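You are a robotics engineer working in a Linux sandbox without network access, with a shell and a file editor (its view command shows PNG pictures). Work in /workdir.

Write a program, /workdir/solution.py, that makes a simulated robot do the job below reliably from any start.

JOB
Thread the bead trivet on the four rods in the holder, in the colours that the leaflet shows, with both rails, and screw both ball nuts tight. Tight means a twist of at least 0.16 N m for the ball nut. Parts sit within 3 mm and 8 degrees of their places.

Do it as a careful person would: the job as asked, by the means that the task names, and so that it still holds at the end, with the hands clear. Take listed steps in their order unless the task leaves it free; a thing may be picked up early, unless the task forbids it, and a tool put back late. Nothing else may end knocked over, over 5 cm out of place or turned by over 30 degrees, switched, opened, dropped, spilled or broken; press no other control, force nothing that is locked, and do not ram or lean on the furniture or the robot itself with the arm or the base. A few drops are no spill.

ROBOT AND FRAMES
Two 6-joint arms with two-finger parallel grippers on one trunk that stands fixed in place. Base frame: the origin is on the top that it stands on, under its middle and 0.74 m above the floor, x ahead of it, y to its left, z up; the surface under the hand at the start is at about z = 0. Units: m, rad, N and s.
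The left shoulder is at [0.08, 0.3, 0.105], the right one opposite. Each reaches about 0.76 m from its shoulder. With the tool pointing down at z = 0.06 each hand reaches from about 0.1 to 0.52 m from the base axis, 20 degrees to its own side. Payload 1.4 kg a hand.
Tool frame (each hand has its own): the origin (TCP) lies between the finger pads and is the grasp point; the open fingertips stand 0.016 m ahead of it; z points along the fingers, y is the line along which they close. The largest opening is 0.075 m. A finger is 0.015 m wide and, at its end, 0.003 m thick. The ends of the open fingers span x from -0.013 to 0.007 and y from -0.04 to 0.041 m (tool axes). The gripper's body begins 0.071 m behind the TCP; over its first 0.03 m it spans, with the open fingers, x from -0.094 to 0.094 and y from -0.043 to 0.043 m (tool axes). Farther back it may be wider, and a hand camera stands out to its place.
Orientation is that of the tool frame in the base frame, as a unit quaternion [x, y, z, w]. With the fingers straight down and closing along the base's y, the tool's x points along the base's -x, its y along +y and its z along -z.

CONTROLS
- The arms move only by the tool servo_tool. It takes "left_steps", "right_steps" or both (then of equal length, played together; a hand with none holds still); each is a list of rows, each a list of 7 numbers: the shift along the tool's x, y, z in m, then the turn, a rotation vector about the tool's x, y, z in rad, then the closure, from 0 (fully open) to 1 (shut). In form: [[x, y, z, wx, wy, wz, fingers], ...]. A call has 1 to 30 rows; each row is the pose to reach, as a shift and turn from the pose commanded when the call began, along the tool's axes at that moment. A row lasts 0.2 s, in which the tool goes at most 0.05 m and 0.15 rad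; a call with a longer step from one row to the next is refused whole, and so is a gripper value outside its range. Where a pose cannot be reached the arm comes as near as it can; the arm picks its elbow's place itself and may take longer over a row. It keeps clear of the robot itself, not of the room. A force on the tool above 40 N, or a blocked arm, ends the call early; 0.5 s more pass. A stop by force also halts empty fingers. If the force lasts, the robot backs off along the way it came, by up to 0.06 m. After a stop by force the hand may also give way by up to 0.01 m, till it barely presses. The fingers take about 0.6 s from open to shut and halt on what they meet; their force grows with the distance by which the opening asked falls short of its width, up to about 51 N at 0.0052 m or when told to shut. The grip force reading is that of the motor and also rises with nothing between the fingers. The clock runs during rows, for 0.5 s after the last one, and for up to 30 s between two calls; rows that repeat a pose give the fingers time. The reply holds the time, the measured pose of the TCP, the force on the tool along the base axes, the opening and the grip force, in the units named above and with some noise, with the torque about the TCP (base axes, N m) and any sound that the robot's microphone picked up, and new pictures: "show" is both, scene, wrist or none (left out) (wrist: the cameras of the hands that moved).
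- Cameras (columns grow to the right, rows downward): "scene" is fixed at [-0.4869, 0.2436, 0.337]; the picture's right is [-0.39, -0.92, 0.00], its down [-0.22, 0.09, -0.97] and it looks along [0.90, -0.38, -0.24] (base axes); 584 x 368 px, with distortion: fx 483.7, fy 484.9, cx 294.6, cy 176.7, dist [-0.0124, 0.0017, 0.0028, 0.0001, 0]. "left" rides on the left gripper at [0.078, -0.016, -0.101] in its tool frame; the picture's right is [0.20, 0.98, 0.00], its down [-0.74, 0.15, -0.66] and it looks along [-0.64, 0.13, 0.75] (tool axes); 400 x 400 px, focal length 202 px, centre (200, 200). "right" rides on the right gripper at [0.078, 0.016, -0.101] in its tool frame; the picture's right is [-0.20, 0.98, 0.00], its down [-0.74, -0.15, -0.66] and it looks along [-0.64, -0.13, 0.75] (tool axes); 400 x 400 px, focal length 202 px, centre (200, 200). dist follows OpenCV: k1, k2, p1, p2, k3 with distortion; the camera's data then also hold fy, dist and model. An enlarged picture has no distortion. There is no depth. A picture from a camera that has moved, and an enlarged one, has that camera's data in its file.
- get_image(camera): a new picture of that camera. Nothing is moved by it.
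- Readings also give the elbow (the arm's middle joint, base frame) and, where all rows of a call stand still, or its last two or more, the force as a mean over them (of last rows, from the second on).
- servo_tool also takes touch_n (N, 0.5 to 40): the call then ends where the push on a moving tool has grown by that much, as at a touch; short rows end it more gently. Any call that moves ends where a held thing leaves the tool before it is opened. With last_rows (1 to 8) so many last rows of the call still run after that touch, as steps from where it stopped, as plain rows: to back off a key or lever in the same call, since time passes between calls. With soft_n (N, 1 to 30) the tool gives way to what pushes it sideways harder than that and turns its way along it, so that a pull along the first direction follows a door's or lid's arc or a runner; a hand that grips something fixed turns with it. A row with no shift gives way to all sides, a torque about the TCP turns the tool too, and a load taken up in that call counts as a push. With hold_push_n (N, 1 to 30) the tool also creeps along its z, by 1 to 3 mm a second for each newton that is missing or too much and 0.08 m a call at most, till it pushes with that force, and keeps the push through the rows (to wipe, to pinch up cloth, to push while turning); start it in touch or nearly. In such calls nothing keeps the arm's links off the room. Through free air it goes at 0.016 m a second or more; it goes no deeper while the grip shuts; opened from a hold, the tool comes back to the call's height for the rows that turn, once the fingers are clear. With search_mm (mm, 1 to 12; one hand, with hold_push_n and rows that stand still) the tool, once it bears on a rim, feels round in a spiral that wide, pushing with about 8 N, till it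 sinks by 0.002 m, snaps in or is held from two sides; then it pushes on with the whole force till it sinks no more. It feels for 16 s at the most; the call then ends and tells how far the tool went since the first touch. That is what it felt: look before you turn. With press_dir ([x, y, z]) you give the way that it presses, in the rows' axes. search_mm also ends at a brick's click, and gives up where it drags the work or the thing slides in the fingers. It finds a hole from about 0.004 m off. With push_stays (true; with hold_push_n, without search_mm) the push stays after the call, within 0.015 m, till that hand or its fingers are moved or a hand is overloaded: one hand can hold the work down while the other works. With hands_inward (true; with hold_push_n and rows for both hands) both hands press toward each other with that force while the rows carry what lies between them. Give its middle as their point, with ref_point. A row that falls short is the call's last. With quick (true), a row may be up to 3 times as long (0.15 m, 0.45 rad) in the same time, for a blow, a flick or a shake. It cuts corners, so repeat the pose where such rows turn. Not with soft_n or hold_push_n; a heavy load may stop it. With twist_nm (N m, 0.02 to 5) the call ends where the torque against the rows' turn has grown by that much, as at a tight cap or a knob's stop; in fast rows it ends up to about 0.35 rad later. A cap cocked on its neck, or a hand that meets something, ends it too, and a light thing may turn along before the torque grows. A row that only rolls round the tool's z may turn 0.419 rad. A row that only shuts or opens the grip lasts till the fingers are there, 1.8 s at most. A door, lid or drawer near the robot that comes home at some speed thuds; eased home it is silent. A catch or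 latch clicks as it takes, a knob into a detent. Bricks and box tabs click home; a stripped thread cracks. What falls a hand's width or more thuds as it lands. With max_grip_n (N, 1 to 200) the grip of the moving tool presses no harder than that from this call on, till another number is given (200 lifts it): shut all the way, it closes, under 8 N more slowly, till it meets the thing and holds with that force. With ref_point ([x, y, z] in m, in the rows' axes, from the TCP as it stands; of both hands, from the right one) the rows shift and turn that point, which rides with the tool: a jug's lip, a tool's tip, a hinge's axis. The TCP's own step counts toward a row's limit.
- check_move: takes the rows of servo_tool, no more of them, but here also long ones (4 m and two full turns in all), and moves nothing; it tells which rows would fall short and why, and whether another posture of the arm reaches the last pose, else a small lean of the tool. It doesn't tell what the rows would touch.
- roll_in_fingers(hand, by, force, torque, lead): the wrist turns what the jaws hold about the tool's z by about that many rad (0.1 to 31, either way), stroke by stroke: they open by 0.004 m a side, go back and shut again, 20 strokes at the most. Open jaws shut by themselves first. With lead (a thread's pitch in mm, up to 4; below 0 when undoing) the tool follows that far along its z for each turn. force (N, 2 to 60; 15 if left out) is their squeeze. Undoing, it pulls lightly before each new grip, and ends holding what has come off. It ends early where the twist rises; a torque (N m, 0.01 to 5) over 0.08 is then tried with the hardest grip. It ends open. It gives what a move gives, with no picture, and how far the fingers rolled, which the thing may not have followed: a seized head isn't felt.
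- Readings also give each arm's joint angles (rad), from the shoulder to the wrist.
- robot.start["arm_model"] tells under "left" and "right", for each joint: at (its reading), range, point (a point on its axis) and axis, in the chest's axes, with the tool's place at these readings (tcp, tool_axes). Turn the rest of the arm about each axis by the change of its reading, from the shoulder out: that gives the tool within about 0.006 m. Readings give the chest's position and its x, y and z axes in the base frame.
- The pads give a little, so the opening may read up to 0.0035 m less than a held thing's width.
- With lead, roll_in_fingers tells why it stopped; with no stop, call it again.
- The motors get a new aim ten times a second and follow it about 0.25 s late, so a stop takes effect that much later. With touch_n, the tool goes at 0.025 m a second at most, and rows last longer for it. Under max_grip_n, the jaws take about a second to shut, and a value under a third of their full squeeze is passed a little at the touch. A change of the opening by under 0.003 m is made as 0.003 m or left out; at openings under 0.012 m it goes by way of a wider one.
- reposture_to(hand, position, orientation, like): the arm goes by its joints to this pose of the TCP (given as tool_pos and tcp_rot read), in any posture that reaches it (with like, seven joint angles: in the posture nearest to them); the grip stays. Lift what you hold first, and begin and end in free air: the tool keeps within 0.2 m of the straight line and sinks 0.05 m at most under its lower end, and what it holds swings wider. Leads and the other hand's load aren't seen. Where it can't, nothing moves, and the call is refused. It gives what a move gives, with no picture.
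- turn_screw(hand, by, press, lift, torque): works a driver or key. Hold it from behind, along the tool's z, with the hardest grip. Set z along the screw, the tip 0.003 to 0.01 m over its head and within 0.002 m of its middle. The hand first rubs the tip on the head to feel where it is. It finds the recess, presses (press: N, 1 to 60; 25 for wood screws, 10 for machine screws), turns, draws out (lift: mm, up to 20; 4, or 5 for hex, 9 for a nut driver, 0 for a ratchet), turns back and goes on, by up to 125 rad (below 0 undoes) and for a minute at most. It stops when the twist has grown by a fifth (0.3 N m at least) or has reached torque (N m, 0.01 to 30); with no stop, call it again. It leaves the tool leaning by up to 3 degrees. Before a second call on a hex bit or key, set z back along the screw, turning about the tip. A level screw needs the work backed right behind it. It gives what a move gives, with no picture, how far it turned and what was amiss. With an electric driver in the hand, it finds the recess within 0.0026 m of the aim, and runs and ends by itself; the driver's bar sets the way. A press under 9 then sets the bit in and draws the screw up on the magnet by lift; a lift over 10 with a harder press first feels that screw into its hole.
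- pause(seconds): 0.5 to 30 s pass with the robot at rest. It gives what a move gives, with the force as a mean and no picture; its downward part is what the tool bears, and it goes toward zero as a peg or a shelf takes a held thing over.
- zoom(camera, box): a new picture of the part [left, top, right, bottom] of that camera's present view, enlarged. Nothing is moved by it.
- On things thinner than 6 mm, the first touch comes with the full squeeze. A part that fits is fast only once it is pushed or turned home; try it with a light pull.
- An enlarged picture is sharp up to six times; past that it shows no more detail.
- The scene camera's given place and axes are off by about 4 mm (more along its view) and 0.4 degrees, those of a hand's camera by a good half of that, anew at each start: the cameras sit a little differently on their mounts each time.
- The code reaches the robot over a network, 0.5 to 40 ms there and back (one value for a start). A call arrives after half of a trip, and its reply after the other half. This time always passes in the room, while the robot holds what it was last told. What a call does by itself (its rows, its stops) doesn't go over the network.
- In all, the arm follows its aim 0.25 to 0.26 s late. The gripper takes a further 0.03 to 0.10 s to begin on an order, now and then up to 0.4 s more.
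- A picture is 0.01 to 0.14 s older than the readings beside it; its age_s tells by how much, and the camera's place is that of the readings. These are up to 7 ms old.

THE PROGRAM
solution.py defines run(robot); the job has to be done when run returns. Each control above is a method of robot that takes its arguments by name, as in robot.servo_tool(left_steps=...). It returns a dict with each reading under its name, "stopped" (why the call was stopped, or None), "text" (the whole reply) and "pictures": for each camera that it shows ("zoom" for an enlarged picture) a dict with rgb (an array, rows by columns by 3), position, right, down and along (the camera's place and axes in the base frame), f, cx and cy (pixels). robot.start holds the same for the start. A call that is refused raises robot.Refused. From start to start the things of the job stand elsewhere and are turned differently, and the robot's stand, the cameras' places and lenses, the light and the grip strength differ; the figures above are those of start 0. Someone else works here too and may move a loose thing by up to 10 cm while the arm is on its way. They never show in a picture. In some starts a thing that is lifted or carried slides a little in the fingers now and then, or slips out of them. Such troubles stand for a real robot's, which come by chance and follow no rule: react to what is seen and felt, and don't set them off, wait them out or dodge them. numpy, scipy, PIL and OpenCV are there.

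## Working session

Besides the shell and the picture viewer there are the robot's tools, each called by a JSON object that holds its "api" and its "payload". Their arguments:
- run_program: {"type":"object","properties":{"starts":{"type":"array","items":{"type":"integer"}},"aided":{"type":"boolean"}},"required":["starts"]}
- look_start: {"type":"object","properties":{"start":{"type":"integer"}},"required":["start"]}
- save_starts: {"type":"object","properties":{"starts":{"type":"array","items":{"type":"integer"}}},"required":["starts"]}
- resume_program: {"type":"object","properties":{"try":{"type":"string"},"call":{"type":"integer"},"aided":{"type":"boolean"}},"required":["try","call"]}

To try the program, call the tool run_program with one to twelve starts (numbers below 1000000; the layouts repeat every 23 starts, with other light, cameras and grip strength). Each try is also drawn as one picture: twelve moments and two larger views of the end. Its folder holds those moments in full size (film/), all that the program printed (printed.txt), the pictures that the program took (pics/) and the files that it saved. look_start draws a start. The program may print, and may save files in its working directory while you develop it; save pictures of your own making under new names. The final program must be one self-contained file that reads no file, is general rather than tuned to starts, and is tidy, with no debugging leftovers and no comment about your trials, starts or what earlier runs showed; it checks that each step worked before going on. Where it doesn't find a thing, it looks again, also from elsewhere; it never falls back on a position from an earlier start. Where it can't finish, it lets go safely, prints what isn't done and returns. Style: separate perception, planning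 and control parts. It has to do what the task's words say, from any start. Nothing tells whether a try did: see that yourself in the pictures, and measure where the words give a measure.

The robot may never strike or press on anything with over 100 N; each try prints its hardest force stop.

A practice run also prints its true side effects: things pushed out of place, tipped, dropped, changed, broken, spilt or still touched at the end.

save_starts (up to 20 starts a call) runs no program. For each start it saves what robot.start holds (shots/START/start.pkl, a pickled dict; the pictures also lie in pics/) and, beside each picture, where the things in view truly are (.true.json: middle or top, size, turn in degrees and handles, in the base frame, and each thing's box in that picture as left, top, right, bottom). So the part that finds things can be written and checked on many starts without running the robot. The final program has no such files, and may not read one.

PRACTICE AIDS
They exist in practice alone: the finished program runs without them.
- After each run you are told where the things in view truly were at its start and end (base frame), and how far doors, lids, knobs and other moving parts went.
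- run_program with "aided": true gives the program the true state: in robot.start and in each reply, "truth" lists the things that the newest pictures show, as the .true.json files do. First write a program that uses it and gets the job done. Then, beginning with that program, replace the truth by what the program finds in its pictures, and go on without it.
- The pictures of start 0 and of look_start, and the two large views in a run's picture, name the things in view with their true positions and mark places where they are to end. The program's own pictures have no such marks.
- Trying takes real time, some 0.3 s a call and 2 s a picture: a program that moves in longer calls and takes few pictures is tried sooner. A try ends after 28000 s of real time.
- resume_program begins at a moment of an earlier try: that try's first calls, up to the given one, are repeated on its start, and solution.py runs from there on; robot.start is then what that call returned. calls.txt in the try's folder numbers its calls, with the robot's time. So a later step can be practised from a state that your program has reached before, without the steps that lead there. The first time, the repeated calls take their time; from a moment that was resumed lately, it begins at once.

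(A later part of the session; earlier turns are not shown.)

```bash
cd /workdir; ls; wc -l src/* dev/* exp/*; cat build.sh; cat dev/rec.py; cat exp/f3.py
```

```text
__pycache__
build.sh
dev
exp
kin.py
mont.py
pics
runs
shots
solution.py
src
start0
tmp
    13 src/00_head.py
   167 src/10_geometry.py
    56 src/15_shapes.py
    51 src/17_scene.py
   115 src/20_view.py
   138 src/22_balls.py
   120 src/24_calibrate.py
    95 src/26_patterns.py
   172 src/28_edges.py
    37 src/29_looks.py
   150 src/40_space.py
   112 src/42_grasps.py
    62 src/44_plans.py
   175 src/50_arm.py
   265 src/60_job.py
    75 dev/lib.py
    23 dev/load.py
    44 dev/rec.py
    64 exp/base.py
    18 exp/e1.py
    24 exp/e2.py
    35 exp/e3.py
    14 exp/e4.py
    18 exp/e5.py
    23 exp/e6.py
    50 exp/f1.py
    44 exp/f2.py
    10 exp/f3.py
  2170 total
#!/bin/bash
# build.sh [experiment.py] : concatenates the sources (plus recorder and an experiment) into solution.py
cd /workdir
if [ -n "$1" ]; then cat src/*.py dev/rec.py "$@" > solution.py; else cat src/*.py > solution.py; fi
python3 -m py_compile solution.py


# ---------------------------------------------------------------- dev only
import pickle as _pickle, time as _time, traceback as _tb, os as _os
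np.set_printoptions(precision=1, suppress=True, linewidth=170)
_LOG = open('log.txt', 'w'); _REC = [None]
def note(*words):
    words = [np.round(w * 1e3) if isinstance(w, np.ndarray) and w.shape == (3,) and 0 < np.abs(w).max() < 0.8 and words[0] in ('==', 'new') else w for w in words]
    print(_REC[0].n if _REC[0] else '', *words, file=_LOG, flush=True)
    if words[0] == '!!': print(_REC[0].n if _REC[0] else '', *words)
class Recorder:
    def __init__(self, robot, n=0):
        self._r = robot; self.start = robot.start; self.Refused = robot.Refused; self.n = n; _REC[0] = self
        self._f = open('rec.pkl', 'wb'); _pickle.dump(dict(robot.start, first_call=n), self._f); self._f.flush()
    def __getattr__(self, name):
        def call(**kw):
            try:
                r = getattr(self._r, name)(**kw)
            except self.Refused as e:
                self.n += 1; _pickle.dump((name, kw, str(e)), self._f); self._f.flush(); raise
            self.n += 1; self.last = r
            if 'heard' in r['text']: note('heard', r['text'].split('heard')[1][:30].strip())
            s = dict(r); s['pictures'] = {k: dict(p, rgb=cv2.imencode('.png', p['rgb'])[1]) for k, p in r.get('pictures', {}).items()}
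            _pickle.dump((name, kw, s), self._f); self._f.flush()
            return r
        return call
def _plain(x):
    if isinstance(x, Arm): return ('Arm', {k: _plain(v) for k, v in x.__dict__.items() if k not in ('robot', 'chain')})
    if type(x).__name__ in ('Part', 'Scene', 'Calibration', 'Chain', 'Job'): return (type(x).__name__, {k: _plain(v) for k, v in x.__dict__.items()})
    return [_plain(v) for v in x] if isinstance(x, list) else x
def _build(x):
    if isinstance(x, tuple) and len(x) == 2 and isinstance(x[1], dict):
        o = object.__new__(globals()[x[0]]); o.__dict__.update({k: _build(v) for k, v in x[1].items()})
        if x[0] == 'Arm': o.chain = o.calibration.chain
        return o
    return [_build(v) for v in x] if isinstance(x, list) else x
def checkpoint(job):
    _pickle.dump(_plain(job), open('ck_%d.pkl' % _REC[0].n, 'wb')); note('checkpoint')
def restore(robot, path):
    job = _build(_pickle.load(open(path, 'rb'))); robot = Recorder(robot, int(path.split('ck_')[1][:-4]))
    for arm in job.arms: arm.robot = robot
    return robot, job
ROWS = [['pink','purple','purple','pink'],['cream','pink','pink','cream'],'rail',['teal','cream','cream','teal'],['purple','teal','teal','purple'],'rail']
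STEPS = [s for row in ROWS for s in ([('rail',[0,1,2,3])] if row == 'rail' else [(k,[i]) for i,k in enumerate(row)])]


def run(robot):
    robot=Recorder(robot); t=_time.time()
    job=Job(robot); job.survey(); checkpoint(job)
    for kind,rods in STEPS:
        try: job.place(kind,rods)
        except Setback as e: print(e); break
        checkpoint(job)
    print(_time.time()-t)
```

```bash
cd /workdir; cat src/00_head.py src/10_geometry.py src/15_shapes.py src/17_scene.py src/20_view.py
```

```text
"""Threads a bead trivet on the four rods of its holder and screws both ball nuts tight."""

from dataclasses import dataclass, field
from functools import cached_property, lru_cache, partial

import cv2
import numpy as np
from scipy import ndimage
from scipy.optimize import least_squares
from scipy.sparse.csgraph import dijkstra
from scipy.spatial import ConvexHull, cKDTree
from scipy.spatial.distance import cdist
from scipy.spatial.transform import Rotation


# ======================================================================================
# Geometry and kinematics
# ======================================================================================

UP = np.array([0.0, 0.0, 1.0])


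def unit(v):
    v = np.asarray(v, float)
    return v / np.maximum(np.linalg.norm(v, axis=-1, keepdims=True), 1e-12)


def rot(vector):
    return Rotation.from_rotvec(vector).as_matrix()


def rotvec(matrix):
    return Rotation.from_matrix(matrix).as_rotvec()


def about(axis, angle):
    """Rotation matrices about base axis 0, 1 or 2, for one angle or an array of them."""
    angle = np.asarray(angle, float)
    out = np.zeros(angle.shape + (3, 3))
    i, j = (axis + 1) % 3, (axis + 2) % 3
    out[..., axis, axis] = 1.0
    out[..., i, i] = out[..., j, j] = np.cos(angle)
    out[..., j, i] = np.sin(angle)
    out[..., i, j] = -np.sin(angle)
    return out


def frame(rotation=None, origin=(0.0, 0.0, 0.0)):
    """Homogeneous transforms from rotations and origins (either may be an array of them)."""
    rotation = np.eye(3) if rotation is None else np.asarray(rotation)
    origin = np.asarray(origin, float)
    out = np.zeros(np.broadcast_shapes(rotation.shape[:-2], origin.shape[:-1]) + (4, 4))
    out[..., :3, :3] = rotation
    out[..., :3, 3] = origin
    out[..., 3, 3] = 1.0
    return out


def level_frame(x, y, yaw, z=0.0):
    return frame(about(2, yaw), np.stack(np.broadcast_arrays(x, y, z), -1))


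def inverse(pose):
    back = np.swapaxes(pose[..., :3, :3], -1, -2)
    return frame(back, -np.einsum("...ij,...j->...i", back, pose[..., :3, 3]))


def carry(pose, points):
    """Points given in a frame, expressed in that frame's parent."""
    points = np.asarray(points, float)
    if pose.ndim == 2:
        return points @ pose[:3, :3].T + pose[:3, 3]
    return points @ np.swapaxes(pose[..., :3, :3], -1, -2) + pose[..., None, :3, 3]


def shifted(pose, offset):
    return frame(pose[..., :3, :3], pose[..., :3, 3] + offset)


def nudged(pose, twist):
    """The pose turned and shifted a little along its own axes."""
    return pose @ frame(rot(twist[:3]), twist[3:])


def gap_between(pose, goal, point=(0.0, 0.0, 0.0)):
    """The shift of a point and the turn, both in the parent's axes, that lead from a pose to a goal."""
    return np.r_[carry(goal, point) - carry(pose, point), rotvec(goal[:3, :3] @ pose[:3, :3].T)]


def heading(vector):
    return np.arctan2(vector[..., 1], vector[..., 0])


def wrap(angle, period=2 * np.pi):
    return (angle + period / 2) % period - period / 2


def angle_between(a, b):
    return np.arccos(np.clip(np.sum(unit(a) * unit(b), -1), -1.0, 1.0))


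def hand_axes(yaw, tilt, lean=0.0):
    """Tool axes for fingers that point down, tilted toward the heading yaw and leaned sideways."""
    return about(2, yaw) @ about(1, -np.asarray(tilt)) @ about(0, lean) @ np.diag([-1.0, 1.0, -1.0])


class Chain:
    """Closed-form kinematics of one arm: a yaw joint, three pitch joints, a swing and a roll."""

    JOINTS = [0, 1, 3, 4, 5, 6]
    SQUARE = np.array([0.0, 0.0, np.pi / 2, np.pi / 2, np.pi / 2, 0.0])

    def __init__(self, model, chest):
        turns = self.SQUARE - np.array(model["at"])[self.JOINTS]
        moved, points, axes = np.eye(4), [], []
        for joint, turn in zip(self.JOINTS, turns):
            point, axis = np.array(model["point"][joint]) + chest, unit(model["axis"][joint])
            points.append(carry(moved, point))
            axes.append(moved[:3, :3] @ axis)
            moved = moved @ frame(rot(axis * turn), point - rot(axis * turn) @ point)
        flat = np.array([1.0, 0.0, 1.0])
        wrist = np.array([points[5][0], points[0][1], points[4][2]])
        self.limits = np.array(model["range"])[self.JOINTS]
        self.signs = np.sign([axes[0][2], axes[1][1], axes[2][1], axes[3][1], axes[4][0], axes[5][2]])
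        self.foot = points[0] * [1.0, 1.0, 0.0]
        self.links = [(b - a) * flat for a, b in zip([self.foot] + points[1:4], points[1:4] + [wrist])]
        self.tool = frame(hand_axes(0.0, 0.0), (carry(moved, np.array(model["tcp"]) + chest) - wrist) * flat)

    def skeleton(self, q):
        """Shoulder, elbow, forearm end and wrist, and the pose of the tool."""
        a = (np.asarray(q) - self.SQUARE) * self.signs
        axes = about(2, a[..., 0])
        points = [self.foot + axes @ self.links[0]]
        for k in (1, 2, 3):
            axes = axes @ about(1, a[..., k])
            points.append(points[-1] + axes @ self.links[k])
        axes = axes @ about(0, a[..., 4]) @ about(2, a[..., 5])
        return np.stack(points, -2), frame(axes, points[-1]) @ self.tool

    def forward(self, q):
        return self.skeleton(q)[1]

    def solve(self, pose):
        """Joint angles for tool poses, elbow up; NaN where the arm is too short."""
        wrist = pose @ inverse(self.tool)
        reach = wrist[..., :3, 3] - self.foot
        yaw = heading(reach)
        axes = about(2, -yaw) @ wrist[..., :3, :3]
        pitch = np.arctan2(axes[..., 0, 2], axes[..., 2, 2])
        swing = -np.arcsin(np.clip(axes[..., 1, 2], -1.0, 1.0))
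        roll = np.arctan2(axes[..., 1, 0], axes[..., 1, 1])
        shoulder, upper, fore, drop = (link[0] + 1j * link[2] for link in self.links)
        span = np.hypot(reach[..., 0], reach[..., 1]) + 1j * reach[..., 2]
        span = span - shoulder - drop * np.exp(-1j * pitch)
        cosine = (abs(span) ** 2 + abs(upper) ** 2 - abs(fore) ** 2) / (2 * abs(span) * abs(upper))
        spread = np.where(np.abs(cosine) < 1, np.arccos(np.clip(cosine, -1.0, 1.0)), np.nan)
        first = np.angle(upper) - np.angle(span) - spread
        with np.errstate(invalid="ignore"):
            second = wrap(np.angle(fore) - np.angle(span - upper * np.exp(-1j * first)) - first)
        a = np.stack([yaw, first, second, pitch - first - second, swing, roll], -1)
        return self.SQUARE + a * self.signs

    def slack(self, q):
        """Distance of the tightest joint from its limit; negative where the pose is out of reach."""
        room = np.minimum(q - self.limits[:, 0], self.limits[:, 1] - q)
        return np.nan_to_num(room.min(-1), nan=-1.0)

    def jacobian(self, q, point=(0.0, 0.0, 0.0)):
        """Shift of a point of the tool (rows 0-2) and turn of the tool (rows 3-5) per joint."""
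        step = 1e-5
        here, there = self.forward(q), self.forward(q + step * np.eye(6))
        shift = carry(there, [point])[:, 0] - carry(here, point)
        return np.hstack([shift, rotvec(there[:, :3, :3] @ here[:3, :3].T)]).T / step

    def fuse(self, q, pose):
        """The joint angles that agree best with both the joints' and the tool's readings."""
        error = gap_between(self.forward(q), pose)
        weights = np.repeat([8.0, 1.0], 3)
        design = np.vstack([self.jacobian(q) * weights[:, None], np.eye(6)])
        return q + np.linalg.lstsq(design, np.r_[error * weights, np.zeros(6)], rcond=None)[0]


# ======================================================================================
# Shapes of the parts and of the gripper
# ======================================================================================

COLOURS = ("pink", "purple", "teal", "cream")
BEAD_RADIUS, BEAD_HEIGHT = 0.0125, 0.022
NUT_RADIUS, NUT_DEPTH = 0.013, 0.010
RAIL = np.array([0.1178, 0.018, 0.014])
TRAY_HEIGHT = 0.004
PLATE = np.array([0.1893, 0.0695, 0.0094])
PLATE_FOOT, SCREW, SCREW_RADIUS = 0.002, np.array([0.0838, 0.0, 0.0119]), 0.004
SOCKET = np.array([0.143, 0.043, 0.024])
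ROD_RADIUS, TIP_RADIUS, RAIL_HOLE, PITCH = 0.003, 0.0019, 0.0036, 0.02655
ROD_TIPS = np.c_[(np.arange(4) - 1.5) * PITCH, np.zeros(4), [0.1476, 0.1381, 0.1381, 0.1476]]
SHEET, SHEET_SLOPE, SHEET_STAND = (0.420, 0.297), np.radians(60), 0.2
FULL_OPENING, FINGERTIP = 0.075, np.array([0.0061, 0.0017, 0.0149])


def corners(low, high):
    return np.array(np.meshgrid(*zip(low, high), indexing="ij")).reshape(3, -1).T


def ring(count):
    angles = np.arange(count) * 2 * np.pi / count
    return np.stack([np.cos(angles), np.sin(angles)], -1)


def finger(sign, opening):
    """Corners of one finger in the tool frame."""
    sections = [(0.016, -0.007, 0.003), (-0.013, -0.024, 0.007), (-0.060, -0.064, 0.025)]
    return np.array([[x, sign * (opening / 2 + y), z]
                     for z, back, thickness in sections for x in (back, 0.007) for y in (0.0, thickness)])


def gripper_pieces(opening):
    """Convex pieces of the gripper in the tool frame: both fingers and the palm."""
    half = max(0.043, opening / 2 + 0.027)
    return [finger(-1, opening), finger(1, opening),
            corners([-0.094, -half, -0.095], [0.007, half, -0.061])]


def on_sheet(across, up):
    """Points of the leaflet's sheet, measured from its lower left corner, in the leaflet's frame."""
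    across, up = np.broadcast_arrays(across, up)
    return np.stack([across - SHEET[0] / 2, up * np.cos(SHEET_SLOPE), up * np.sin(SHEET_SLOPE)], -1)


def leaflet_corners():
    sheet = on_sheet([0, SHEET[0], 0, SHEET[0]], [0, 0, SHEET[1], SHEET[1]])
    return np.vstack([sheet, sheet[:2] + [0, SHEET_STAND, 0]])


def box_corners(size, floor=0.0):
    return corners([-size[0] / 2, -size[1] / 2, floor], [size[0] / 2, size[1] / 2, floor + size[2]])


# ---------------------------------------------------------------- what stands on the table

@dataclass(eq=False)
class Part:
    """A bead, nut or rail; its frame lies in the middle of its underside."""
    kind: str
    pose: np.ndarray

    @property
    def place(self):
        return self.pose[:3, 3]

    @property
    def middle(self):
        return carry(self.pose, middle_of(self.kind))


def middle_of(kind):
    return np.array([0, 0, {"rail": RAIL[2] / 2, "nut": NUT_DEPTH}.get(kind, BEAD_HEIGHT / 2)])


def height_of(kind):
    return {"rail": RAIL[2], "nut": NUT_DEPTH + NUT_RADIUS}.get(kind, BEAD_HEIGHT)


def width_of(kind):
    return {"rail": RAIL[1], "nut": 2 * NUT_RADIUS}.get(kind, 2 * BEAD_RADIUS)


@dataclass
class Scene:
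    holder: np.ndarray
    leaflet: np.ndarray
    loose: list
    bare: np.ndarray = None
    threaded: list = field(default_factory=list)

    def tops(self):
        """Height of the stack on each rod."""
        return np.array([SOCKET[2] + sum(height_of(kind) for kind, rods in self.threaded if rod in rods)
                         for rod in range(4)])

    def stack(self):
        """The threaded parts in the holder's frame."""
        tops, parts = np.full(4, SOCKET[2]), []
        for kind, rods in self.threaded:
            parts.append(Part(kind, frame(None, [ROD_TIPS[rods, 0].mean(), 0, tops[rods].max()])))
            tops[rods] += height_of(kind)
        return parts


# ======================================================================================
# Perception
# ======================================================================================

class Calibration:
    """Where an arm's tool and camera truly are, given what its joints read.

    The values are an offset for each joint, a twist of the tool and a shift of the arm's foot."""

    SPREAD = np.r_[0.02, 0.015, 0.02, np.full(3, 0.05), np.full(3, 0.006), np.full(3, 0.001), 0.008, 0.005, 0.003]

    def __init__(self, chain, mount):
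        self.chain, self.nominal_mount, self.mount = chain, mount, mount
        self.values = np.zeros(len(self.SPREAD))

    def tool(self, q, values=None):
        v = self.values if values is None else values
        return shifted(nudged(self.chain.forward(q + v[:6]), v[6:12]), v[12:])

    def camera(self, q, values=None):
        return self.tool(q, values) @ self.mount

    def joints(self, pose):
        """The joint readings at which the tool truly has this pose."""
        v = self.values
        return self.chain.solve(shifted(pose, -v[12:]) @ inverse(nudged(np.eye(4), v[6:12]))) - v[:6]


def camera_pose(picture):
    axes = np.column_stack([picture["right"], picture["down"], picture["along"]])
    return frame(Rotation.from_matrix(axes).as_matrix(), picture["position"])


def tint(rgb):
    """Two numbers that tell a colour whatever its shade: red over green and blue over green."""
    return np.log((rgb[..., [0, 2]] + 0.04) / (rgb[..., 1:2] + 0.04))


class View:
    """One picture of a hand camera, with the pose from which it was taken."""

    def __init__(self, picture, calibration, opening):
        self.calibration = calibration
        self.focal, self.middle = picture["f"], np.array([picture["cx"], picture["cy"]])
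        self.joints = calibration.chain.solve(camera_pose(picture) @ inverse(calibration.nominal_mount))
        self.pose, self.opening = calibration.camera(self.joints), opening
        self.rgb = picture["rgb"].astype(np.float32) / 255
        self.lab = cv2.cvtColor(self.rgb, cv2.COLOR_RGB2Lab) * np.float32([0.5, 1, 1])
        self.size = np.array(self.rgb.shape[1::-1])
        self.clear = np.ones(self.rgb.shape[:2], np.uint8)
        for piece in gripper_pieces(opening):
            self.cover(self.clear, carry(inverse(calibration.mount), piece), 0.012)

    @cached_property
    def surfaces(self):
        """How much each pixel looks like wood, like the table and like paper."""
        red, blue = np.moveaxis(tint(cv2.GaussianBlur(self.rgb, (0, 0), 0.7)), -1, 0)
        wood = np.clip((red - 0.3 * blue - 0.13) / 0.1, 0, 1) * (blue < 0.08)
        green = np.clip((-0.5 * (red + blue) - 0.03) / 0.04, 0, 1) * np.clip((0.1 - red) / 0.06, 0, 1)
        paper = (1 - wood) * (1 - green) * np.clip((self.rgb[..., 1] - 0.25) / 0.15, 0, 1)
        return np.dstack([wood, green * (1 - wood), paper]).astype(np.float32)

    def hide(self, points):
        """Takes what a convex body of the base frame covers out of the usable picture."""
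        self.cover(self.clear, carry(inverse(self.pose), points))

    def cover(self, mask, points, margin=0.0):
        """Blanks the outline of a convex body, given in the camera's frame, in a mask."""
        points = points[points[:, 2] > 0.005]
        if len(points) > 2:
            hull = cv2.convexHull(np.round(self.pixels(points) - 0.5).astype(np.int32))
            cv2.fillConvexPoly(mask, hull, 0)
            if margin:
                cv2.polylines(mask, [hull], True, 0, int(2 * margin * self.focal) + 1)

    def rays(self, pixels):
        flat = (np.asarray(pixels) - self.middle) / self.focal
        return unit(np.concatenate([flat, np.ones(flat.shape[:-1] + (1,))], -1))

    def pixels(self, points):
        """Where points of the camera's frame appear."""
        return points[..., :2] / np.maximum(points[..., 2:], 1e-4) * self.focal + self.middle

    def project(self, points):
        """Where points of the base frame appear."""
        return self.pixels(carry(inverse(self.pose), points))

    def ground(self, rays, height):
        """Where rays meet a level plane, and how far away."""
        rays = rays @ self.pose[:3, :3].T
        distance = (height - self.pose[2, 3]) / np.minimum(rays[..., 2], -1e-3)
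        return self.pose[:3, 3] + rays * distance[..., None], distance

    def sample(self, image, pixels, border=cv2.BORDER_REPLICATE):
        flat = (pixels.reshape(-1, 2) - 0.5).astype(np.float32)
        padded = np.resize(flat, (len(flat) // 1024 + 1, 1024, 2))
        values = cv2.remap(image, padded, None, cv2.INTER_LINEAR, borderMode=border)
        return values.reshape((-1,) + image.shape[2:])[:len(flat)].reshape(pixels.shape[:-1] + image.shape[2:])

    def shows(self, pixels):
        return self.sample(self.clear, pixels, cv2.BORDER_CONSTANT) > 0

    def grid(self, step):
        return np.stack(np.meshgrid(*(np.arange(step / 2, n, step) for n in self.size)), -1)


def crest(profiles, middle, reach):
    """Offset from the middle and height of each profile's highest point within reach of it."""
    window = profiles[:, middle - reach:middle + reach + 1]
    peak = np.clip(window.argmax(1), 1, 2 * reach - 1)
    before, top, after = (window[np.arange(len(window)), peak + k] for k in (-1, 0, 1))
    fine = np.clip((after - before) / np.maximum(2 * (2 * top - before - after), 1e-9), -1, 1)
    return peak - reach + fine, top
```

```bash
cd /workdir; cat src/50_arm.py src/60_job.py
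```

```text
# ======================================================================================
# Control
# ======================================================================================

class Setback(Exception):
    """A step did not work out."""


SHOULDER = np.eye(6)[1]


class Arm:
    """Moves one arm by its joints, making up for their friction, and takes its pictures."""

    FRICTION = np.array([[0.005, 0.019, 0.012, 0.012, 0.010, 0.009], [0.005, 0.019, 0.019, 0.012, 0.010, 0.009]])

    def __init__(self, robot, side):
        self.robot, self.side = robot, side
        self.chain = Chain(robot.start["arm_model"][side], np.array(robot.start["chest position"]))
        self.read(robot.start)
        picture = robot.start["pictures"][side]
        self.calibration = Calibration(self.chain, inverse(self.chain.forward(self.joints)) @ camera_pose(picture))
        self.focal, self.centre = picture["f"], np.array([picture["cx"], picture["cy"]])
        self.size = np.array(picture["rgb"].shape[1::-1])
        self.friction = self.FRICTION.copy()
        self.closure, self.command, self.load = 0.0, self.joints, None
        self.rest()

    @property
    def tool(self):
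        return self.calibration.tool(self.joints)

    def read(self, reply):
        value = {name[len(self.side) + 1:]: v for name, v in reply.items() if name.startswith(self.side + "_")}
        self.joints = self.chain.fuse(np.array(value["joint angles"])[Chain.JOINTS],
                                      frame(Rotation.from_quat(value["tcp_rot"]).as_matrix(), value["tool_pos"]))
        self.opening = value["width"]
        self.force, self.torque = np.array(value["force"]), np.array(value["wrist_torque"])

    def within_limits(self, q):
        return np.clip(q, self.chain.limits[:, 0] + 0.01, self.chain.limits[:, 1] - 0.01)

    def rest(self):
        """Makes the present posture the commanded one."""
        self.command = self.within_limits(self.joints)
        pose = self.chain.forward(self.command)
        self.read(self.robot.reposture_to(hand=self.side, position=pose[:3, 3].tolist(),
                                          orientation=Rotation.from_matrix(pose[:3, :3]).as_quat().tolist()))

    def play(self, commands, **options):
        """Sends joint commands as rows of 0.2 s each."""
        rows, last = [], self.command
        for command in self.within_limits(commands):
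            step = gap_between(self.chain.forward(last), self.chain.forward(command))
            count = int(max(np.linalg.norm(step[:3]) / 0.044, np.linalg.norm(step[3:]) / 0.135)) + 1
            rows += list(np.linspace(last, command, count + 1)[1:])
            last = command
        for first in range(0, len(rows), 30):
            part = np.array(rows[first:first + 30])
            steps = inverse(self.chain.forward(self.command)) @ self.chain.forward(part)
            steps = np.c_[steps[:, :3, 3], rotvec(steps[:, :3, :3]), np.full(len(part), self.closure)]
            reply = self.robot.servo_tool(**{self.side + "_steps": steps.tolist()}, **options)
            self.command = part[-1]
            self.read(reply)
            if reply["stopped"]:
                self.rest()
                raise Setback(f"the {self.side} arm was stopped: {reply['stopped']}")

    def lead(self, change, least):
        """How far a command has to run ahead of each joint to move it that way."""
        return np.where(change > least, self.friction[0], np.where(change < -least, -self.friction[1], 0.0))

    def learn(self, change, rate=0.5):
        """Takes the friction of joints that have just slid from how far they trail their command."""
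        for way, sign in enumerate((1, -1)):
            trail = np.clip(sign * (self.command - self.joints), -0.003, 2.2 * self.FRICTION[way])
            self.friction[way] += (sign * change > 0.012) * rate * (trail - self.friction[way])

    def follow(self, postures, pace=0.035):
        """Goes straight from posture to posture, at most `pace` metres a row, easing into each."""
        commands, last = [], self.joints
        for goal in postures:
            step, change = gap_between(self.chain.forward(last), self.chain.forward(goal)), goal - last
            length = max(np.linalg.norm(step[:3]), 0.3 * np.linalg.norm(step[3:]),
                         0.25 * np.abs(change * JOINT_WEIGHTS).max())
            count = int(length / pace) + 1
            shares = np.arange(1, count + 1) / count
            if length > 0.06:
                shares = np.r_[0.3 / count, shares[:-1], 1 - 0.3 / count, 1.0]
            commands += list(last + shares[:, None] * change + self.lead(change, 0.004))
            last = goal
        self.play(commands + commands[-1:] * 2)
        self.learn(change, 0.3)

    def glide(self, goal, pace=0.012):
        """Moves the tool along a straight line."""
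        start, gap = self.tool, gap_between(self.tool, goal)
        count = int(max(np.linalg.norm(gap[:3]), 0.15 * np.linalg.norm(gap[3:])) / pace) + 1
        shares = np.arange(1, count + 1)[:, None] / count
        poses = frame(rot(shares * gap[3:]) @ start[:3, :3], start[:3, 3] + shares * gap[:3])
        postures = self.calibration.joints(poses)
        postures = postures[self.chain.slack(postures) > -0.05]
        if not len(postures):
            raise Setback(f"the {self.side} arm cannot reach that far")
        commands = postures + self.lead(np.diff(np.vstack([self.joints, postures]), axis=0), 0.003 / count)
        self.play(list(commands) + [commands[-1]] * 2)

    def come_to(self, goal, rate=0.6):
        """Comes down to a posture from the same side of every joint, so that play and friction repeat."""
        back, ahead = goal - [0.012, 0.016, 0.016, 0.02, 0.016, 0.016] - self.friction[1], goal + self.friction[0]
        self.play([back] * 3 + [0.25 * back + 0.75 * ahead] + [ahead] * 3 + [goal])
        self.friction[0] = np.clip(self.friction[0] + rate * (goal - self.joints), -0.005, 2.5 * self.FRICTION[0])

    def posture_for(self, tool):
        q = self.calibration.joints(tool)
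        if self.chain.slack(q) < 0:
            raise Setback(f"the {self.side} arm cannot reach that pose")
        return q

    def swung(self, q, point, height):
        """The posture in which the shoulder alone has brought a point of the tool to a height."""
        for _ in range(2):
            rise = height - carry(self.calibration.tool(q), point)[2]
            q = q + SHOULDER * rise / self.chain.jacobian(q, point)[2, 1]
        return q

    def miss(self, goal, point):
        """By how much a point of the tool would miss its place in the goal if the shoulder swung it there."""
        there = self.swung(self.joints, point, carry(goal, point)[2])
        return gap_between(self.calibration.tool(there), goal, point)

    def aim(self, goal, point, gap, accept, tries=5):
        """Hovers so that a swing of the shoulder would bring the tool to the goal."""
        hover = self.swung(self.posture_for(goal), point, carry(goal, point)[2] + gap)
        for attempt in range(tries):
            self.come_to(hover, 0.8 if attempt == 0 else 0.5)
            if accept(self.miss(goal, point)):
                break

    def dip(self, point, height, pace=0.003):
        """Lowers or lifts a point of the tool with the shoulder alone: the other joints stay stuck."""
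        start = self.joints
        change = self.swung(start, point, height) - start
        count = int(abs(height - carry(self.tool, point)[2]) / pace) + 1
        commands = start + np.arange(1, count + 1)[:, None] / count * change + self.lead(change, 0.001)
        self.play(list(commands) + [commands[-1]] * 2)

    def open_to(self, opening, at_once=True):
        self.closure = float(np.clip(1 - opening / FULL_OPENING, 0, 1))
        if at_once:
            self.play([self.joints] * 3)

    def shut(self, force):
        self.closure = 1.0
        self.play([self.joints] * 3, max_grip_n=force)

    def look(self):
        return View(self.robot.get_image(camera=self.side)["pictures"][self.side], self.calibration, self.opening)

    def zoom(self, middle, half):
        """An enlarged picture round a pixel of the plain one."""
        half = int(np.clip(half, self.size.min() / 12, self.size.min() / 2))
        middle = np.clip(middle, half, self.size - half).round().astype(int)
        reply = self.robot.zoom(camera=self.side, box=np.r_[middle - half, middle + half].tolist())
        return View(reply["pictures"]["zoom"], self.calibration, self.opening)

    def zoom_on(self, points, margin):
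        """An enlarged picture that shows these points of the base frame, with a margin round them."""
        local = carry(inverse(self.calibration.camera(self.joints)), np.reshape(points, (-1, 3)))
        depth = np.maximum(local[:, 2:], 0.02)
        pixels, margins = local[:, :2] / depth * self.focal + self.centre, margin / depth * self.focal
        low, high = np.clip([(pixels - margins).min(0), (pixels + margins).max(0)], 0, self.size)
        return self.zoom((low + high) / 2, (high - low).max() / 2)


# ======================================================================================
# The job
# ======================================================================================

SURVEY = [(0.17, 10, -25, 0.16, 3), (0.17, 25, 25, 0.16, 3), (0.17, 40, 75, 0.16, 3),
          (0.2, 65, 65, 0.25, 25), (0.2, 25, 25, 0.25, 25), (0.2, -15, -15, 0.25, 25)]
PARKED = (0.17, 0, 0, 0.19, 15)
GRIP_FORCE = 25


def lookout(arm, radius, bearing, facing, height, tilt):
    """A posture by the tool's place from the arm's foot; bearing and facing are degrees toward the middle."""
    bearing, facing = np.radians([bearing, facing]) * -np.sign(arm.chain.foot[1])
    place = arm.chain.foot + [radius * np.cos(bearing), radius * np.sin(bearing), height]
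    return arm.chain.solve(frame(hand_axes(facing, np.radians(tilt)), place))


def note(*words):
    pass


class Job:
    def __init__(self, robot):
        self.arms = [Arm(robot, side) for side in ("left", "right")]
        self.scene = None

    # ------------------------------------------------------------ getting about

    def other(self, arm):
        return self.arms[1 - self.arms.index(arm)]

    def space(self, arm, without=()):
        other = self.other(arm)
        return Space(self.scene, arm.calibration, other.calibration, lookout(other, *PARKED), without)

    def park(self, arm):
        if np.abs(arm.joints - lookout(arm, *PARKED)).max() > 0.1:
            self.route(arm, lookout(arm, *PARKED))

    def travel(self, arm, goal):
        self.park(self.other(arm))
        self.route(arm, goal)

    def route(self, arm, goal):
        opening = max(arm.opening, FULL_OPENING * (1 - arm.closure))
        load = arm.load and moved(arm.load.pose, part_spheres(arm.load.kind))
        way = find_route(self.space(arm), arm.joints, goal, opening, load)
        if way is None:
            raise Setback(f"no clear way for the {arm.side} arm")
        arm.follow(way)

    # ------------------------------------------------------------ looking round

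    def survey(self):
        views = []
        for arm in self.arms:
            arm.follow([lookout(arm, *PARKED)])
        for arm in self.arms:
            plain = []
            for spot in SURVEY:
                arm.follow([lookout(arm, *spot)])
                plain.append(arm.look())
                if spot[-1] > 20:
                    views += [arm.zoom([x, 110], 100) for x in (100, 300)]
            arm.follow([lookout(arm, *PARKED)])
            arm.calibration.mount = find_mount(plain)
            views += plain
        balls = [ball for view in views for ball in find_balls(view)]
        note("misfit", calibrate([arm.calibration for arm in self.arms], balls))
        for view in views:
            view.pose = view.calibration.camera(view.joints)
        leaflet = find_standing(LEAFLET_PATTERN, views)[0][1]
        holder = find_standing(HOLDER_PATTERN, views)[0][1]
        for view in views:
            view.hide(carry(leaflet, leaflet_corners()))
        loose = [Part("rail", pose) for _, pose in find_standing(RAIL_PATTERN, views)[:2]]
        groups = group([b for b in balls if abs(b.excess) < 0.15 and b.view.shows(b.view.pixels(b.ray))], 0.03)
        groups.sort(key=lambda g: -sum(b.support / b.distance ** 2 for b in g))
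        for kind in COLOURS + ("nut",):
            loose += [Part(kind, frame(None, g[0].place - middle_of(kind)))
                      for g in groups if g[0].kind == kind][:2 if kind == "nut" else 4]
        self.scene = Scene(holder, leaflet, loose, bare_table(views))

    def plan(self, kind, rods):
        spaces = {arm: partial(self.space, arm) for arm in self.arms}
        parts = [part for part in self.scene.loose if part.kind == kind]
        onto = ways_onto(spaces, self.scene, kind, rods)
        moves = direct_moves(spaces, parts, rods, onto) or relay_moves(spaces, self.scene, parts, onto)
        if not moves:
            raise Setback(f"no {kind} part is within reach")
        return min(moves, key=lambda move: move.cost)

    # ------------------------------------------------------------ taking and setting down

    def locate(self, arm, part):
        """Finds a part again from close by, and every ball round it."""
        view = arm.look()
        view.hide(carry(self.scene.leaflet, leaflet_corners()))
        if part.kind == "rail":
            guesses = [part.pose] + [pose for _, pose in RAIL_PATTERN.search(view, 2, 0.4)]
            fits = [fit_part([view], "rail", guess, 0.005, (0.01, 0.01, 0.06)) for guess in guesses]
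            fit = max(fits, key=lambda f: f.support)
            note("rail fits", [(round(f.support, 2), f.count) for f in fits])
            if fit.support < 0.6:
                self.scene.loose.remove(part)
                raise Setback("the rail is not where it was")
            part.pose = min(turned("rail", fit.pose), key=lambda pose: -pose[:3, 0] @ part.pose[:3, 0])
            return
        balls = [b for b in find_balls(view) if abs(b.excess) < 0.15 and b.distance < 0.35]
        found = False
        for ball in balls:
            same = [p for p in self.scene.loose if p.kind == ball.kind and np.linalg.norm(p.middle - ball.place) < 0.025]
            if same:
                same[0].pose = shifted(same[0].pose, ball.place - same[0].middle)
                found |= same[0] is part
            else:
                note("new", ball.kind, ball.place)
                self.scene.loose.append(Part(ball.kind, frame(None, ball.place - middle_of(ball.kind))))
        if not found:
            self.scene.loose.remove(part)
            raise Setback(f"the {part.kind} part is not where it was")

    def measure(self, arm, kind, pose, shift, turn):
        """Takes a close picture of a part and fits its pose; returns the picture as well."""
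        points = carry(pose, box_corners(RAIL) if kind == "rail" else [middle_of(kind)])
        view = arm.zoom_on(points, 0.008 if kind == "rail" else 0.027)
        fit = fit_part([view], kind, pose, shift, turn)
        note("  part sup %.2f n %d" % (fit.support, fit.count), "moved", gap_between(pose, fit.pose) * 1e3)
        if fit.support < 0.55:
            raise Setback(f"the {kind} part does not show where it should be")
        return fit.pose, view

    def measure_load(self, arm, shift=0.003, turn=(0.02, 0.04, 0.02)):
        if abs(arm.opening - width_of(arm.load.kind) + 0.001) > 0.004:
            raise Setback(f"the {arm.side} hand has lost its part")
        pose, view = self.measure(arm, arm.load.kind, arm.tool @ arm.load.pose, shift, turn)
        arm.load.pose = inverse(view.pose @ inverse(arm.calibration.mount)) @ pose
        return view

    def pick(self, arm, part, take):
        arm.open_to(approach_opening(part.kind), at_once=False)
        self.travel(arm, arm.posture_for(withdrawn(take.tool, STANDOFF)))
        to_tool, expected = inverse(part.pose) @ take.tool, part.pose
        self.locate(arm, part)
        gap = gap_between(expected, part.pose)
        if np.linalg.norm(gap[:3]) > 0.018 or np.linalg.norm(gap[3:]) > 0.15:
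            raise Setback(f"the {part.kind} part has moved")
        pinch = carry(take.grip.approach, middle_of(part.kind))
        part.pose, _ = self.measure(arm, part.kind, part.pose, 0.004, (0.01, 0.01, 0.02))
        arm.glide(withdrawn(part.pose @ to_tool, 0.018))
        part.pose, _ = self.measure(arm, part.kind, part.pose, 0.002, (0.01, 0.01, 0.02))
        goal = part.pose @ to_tool
        arm.aim(goal, pinch, 0.002, lambda miss: np.linalg.norm(miss[:3]) < 0.0012, tries=3)
        note("  at", gap_between(arm.tool, goal, pinch) * 1e3)
        if carry(arm.tool, pinch)[2] > carry(goal, pinch)[2] + 0.001:
            arm.dip(pinch, carry(goal, pinch)[2])
        note("  down", gap_between(arm.tool, goal, pinch) * 1e3, arm.force)
        arm.shut(GRIP_FORCE)
        hold = take.grip.hold
        if take.grip.central:
            hold = inverse(arm.tool) @ goal @ take.grip.approach
        arm.load = Part(part.kind, hold)
        self.scene.loose.remove(part)
        arm.glide(withdrawn(goal, STANDOFF))
        self.measure_load(arm, turn=(0.04, 0.06, 0.04))
        note("  held", gap_between(take.grip.hold, arm.load.pose, middle_of(part.kind)) * 1e3, arm.opening)

    def set_down(self, arm, put):
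        kind = arm.load.kind
        self.travel(arm, arm.posture_for(withdrawn(put.tool, STANDOFF)))
        self.measure_load(arm)
        goal = put.part @ inverse(arm.load.pose)
        arm.glide(shifted(goal, 0.008 * UP))
        arm.glide(shifted(goal, -0.003 * UP), pace=0.003)
        arm.open_to(approach_opening(kind))
        self.scene.loose.append(Part(kind, put.part))
        arm.load = None
        arm.glide(withdrawn(arm.tool, STANDOFF))

    # ------------------------------------------------------------ threading

    def sight_holder(self, arm, doubt):
        """Measures the held part and the holder against each other."""
        views = [self.measure_load(arm)] if arm.load else []
        corners_of_holder = np.vstack([box_corners(PLATE), ROD_TIPS])
        views.append(arm.zoom_on(carry(self.scene.holder, corners_of_holder), 0.01))
        for view in views if arm.load else []:
            view.hide(outline(arm.load.kind, arm.tool @ arm.load.pose, view))
        fit = fit_holder(views, self.scene, doubt)
        note("  holder sup %.2f n %d doubt %.2f" % (fit.support, fit.count, fit.doubt(ROD_TIPS.mean(0)) * 1e3),
             "moved", gap_between(self.scene.holder, fit.pose, ROD_TIPS.mean(0)) * 1e3)
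        if fit.support < 0.6:
            raise Setback("the holder does not show where it should be")
        self.scene.holder = fit.pose
        return views[-1]

    def line_up(self, arm, rods, put):
        """Hovers with the held part so that a swing of the shoulder will set it on its rods."""
        kind, entry = arm.load.kind, inverse(self.scene.holder) @ put.part
        reach = ROD_TIPS[-1, 0] if kind == "rail" else 0.0
        gap = 0.007 + 0.4 * (ROD_TIPS[:, 2].max() - mouth_of(rods)[2])

        def goal():
            return self.scene.holder @ entry @ inverse(arm.load.pose)

        def size(miss):
            return max(np.linalg.norm(miss[:3]) + reach * abs(miss[5]), 0.03 * np.linalg.norm(miss[3:5]))

        above = shifted(goal(), (HOVER + 0.008) * UP)
        if kind == "rail":
            above = above @ frame(None, [0, 0.022 * np.sign(arm.calibration.mount[1, 3]), 0])
        self.travel(arm, arm.posture_for(above))
        arm.come_to(arm.posture_for(shifted(above, -0.008 * UP)), 0.8)
        self.sight_holder(arm, 0.005)
        for _ in range(4):
            arm.aim(goal(), arm.load.place, gap, lambda miss: size(miss) < 0.0005)
            note("  aimed", arm.miss(goal(), arm.load.place) * 1e3)
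            self.sight_holder(arm, 0.001)
            note("  miss", arm.miss(goal(), arm.load.place) * 1e3)
            if size(arm.miss(goal(), arm.load.place)) < (0.0012 if kind in COLOURS else 0.0008):
                break

    def thread(self, arm, rods, put):
        kind = arm.load.kind
        self.line_up(arm, rods, put)
        arm.dip(arm.load.place, carry(self.scene.holder, mouth_of(rods))[2] - sinking(kind))
        self.sight_holder(arm, 0.002)
        offset = carry(inverse(self.scene.holder) @ arm.tool, arm.load.place) - mouth_of(rods)
        note("  sunk", offset * 1e3, arm.force)
        if np.hypot(*offset[:2]) > 0.005 or offset[2] > 0.005 - sinking(kind):
            raise Setback(f"the {kind} part has not gone onto its rod")
        arm.open_to(release_opening(kind))
        arm.load = None
        arm.glide(withdrawn(arm.tool, 0.03))
        self.scene.threaded.append((kind, rods))
        self.sight_holder(arm, 0.002)

    def recover(self):
        for arm in self.arms:
            if arm.load and abs(arm.opening - width_of(arm.load.kind) + 0.001) > 0.004:
                arm.load = None
            if np.linalg.norm(arm.tool[:2, 3] - self.scene.holder[:2, 3]) < 0.1 and arm.tool[2, 3] < 0.19:
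                arm.dip(np.zeros(3), 0.195)

    def place(self, kind, rods):
        for _ in range(8):
            try:
                holding = [arm for arm in self.arms if arm.load]
                if holding:
                    arm = holding[0]
                    grip = Grip(arm.load.pose, arm.load.pose, 0.0, True)
                    put = min(rod_options(self.space(arm), self.scene.holder, kind, rods, [grip]), key=lambda o: o.cost)
                    return self.thread(arm, rods, put)
                move = self.plan(kind, rods)
                note("==", kind, rods, move.arm.side, move.part.place, move.rods, "%.1f" % move.cost)
                self.pick(move.arm, move.part, move.take)
                if move.rods:
                    return self.thread(move.arm, rods, move.put)
                self.set_down(move.arm, move.put)
            except Setback as setback:
                note("!!", setback)
                self.recover()
        raise Setback(f"the {kind} part could not be placed")
```

{"api": "run_program", "payload": {"starts": [0]}}

```text
start 0: the program ran to its end; ended at 759 s after 529 calls; force stops 0; side effects: none; picture: runs/013_start0/film.png
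truly, at the start (base frame, m): trivet bead middle [0.469, -0.375, 0.015], turned -65.0 degrees; trivet bead middle [0.095, 0.062, 0.015], turned -48.0 degrees; trivet bead middle [0.207, 0.017, 0.015], turned -48.0 degrees; trivet bead middle [0.422, -0.278, 0.015], turned -65.0 degrees; trivet bead middle [0.136, 0.098, 0.015], turned -48.0 degrees; trivet bead middle [0.06, 0.102, 0.015], turned -48.0 degrees; trivet bead middle [0.167, -0.019, 0.015], turned -48.0 degrees; trivet bead middle [0.397, -0.35, 0.015], turned -65.0 degrees; trivet rail middle [0.317, 0.261, 0.007], turned 167.0 degrees; trivet bead middle [0.492, -0.424, 0.015], turned -65.0 degrees; trivet bead middle [0.131, 0.022, 0.015], turned -48.0 degrees; trivet bead middle [0.1, 0.138, 0.015], turned -48.0 degrees; trivet bead middle [0.445, -0.327, 0.015], turned -65.0 degrees; trivet bead middle [0.443, -0.447, 0.015], turned -65.0 degrees; trivet bead middle [0.373, -0.301, 0.015], turned -65.0 degrees; trivet bead middle [0.42, -0.399, 0.015], turned -65.0 degrees
truly, at the end (base frame, m): trivet bead middle [0.362, -0.086, 0.056], turned -1.0 degrees; trivet bead middle [0.096, 0.061, 0.015], turned -48.0 degrees; trivet bead middle [0.381, -0.105, 0.035], turned -122.0 degrees; trivet bead middle [0.342, -0.067, 0.035], turned -36.0 degrees; trivet bead middle [0.399, -0.124, 0.056], turned -127.0 degrees; trivet bead middle [0.38, -0.105, 0.056], turned 15.0 degrees; trivet bead middle [0.399, -0.123, 0.035], turned -123.0 degrees; trivet bead middle [0.397, -0.35, 0.015], turned -65.0 degrees; trivet rail middle [0.37, -0.095, 0.074], turned 135.0 degrees; trivet bead middle [0.492, -0.424, 0.015], turned -65.0 degrees; trivet bead middle [0.342, -0.067, 0.056], turned -138.0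 degrees; trivet bead middle [0.38, -0.105, 0.092], turned -171.0 degrees; trivet bead middle [0.399, -0.124, 0.092], turned -79.0 degrees; trivet bead middle [0.443, -0.448, 0.015], turned -65.0 degrees; trivet bead middle [0.373, -0.301, 0.015], turned -65.0 degrees; trivet bead middle [0.42, -0.399, 0.015], turned -65.0 degrees
267 !! the cream part is not where it was
352 !! the rail part has not gone onto its rod
384 !! the rail part has not gone onto its rod
409 !! the rail part has not gone onto its rod
445 !! the rail part has not gone onto its rod
528 !! no cream part is within reach
529 !! no cream part is within reach
529 !! no cream part is within reach
529 !! no cream part is within reach
529 !! no cream part is within reach
529 !! no cream part is within reach
529 !! no cream part is within reach
529 !! no cream part is within reach
the cream part could not be placed
981.0524380207062
```

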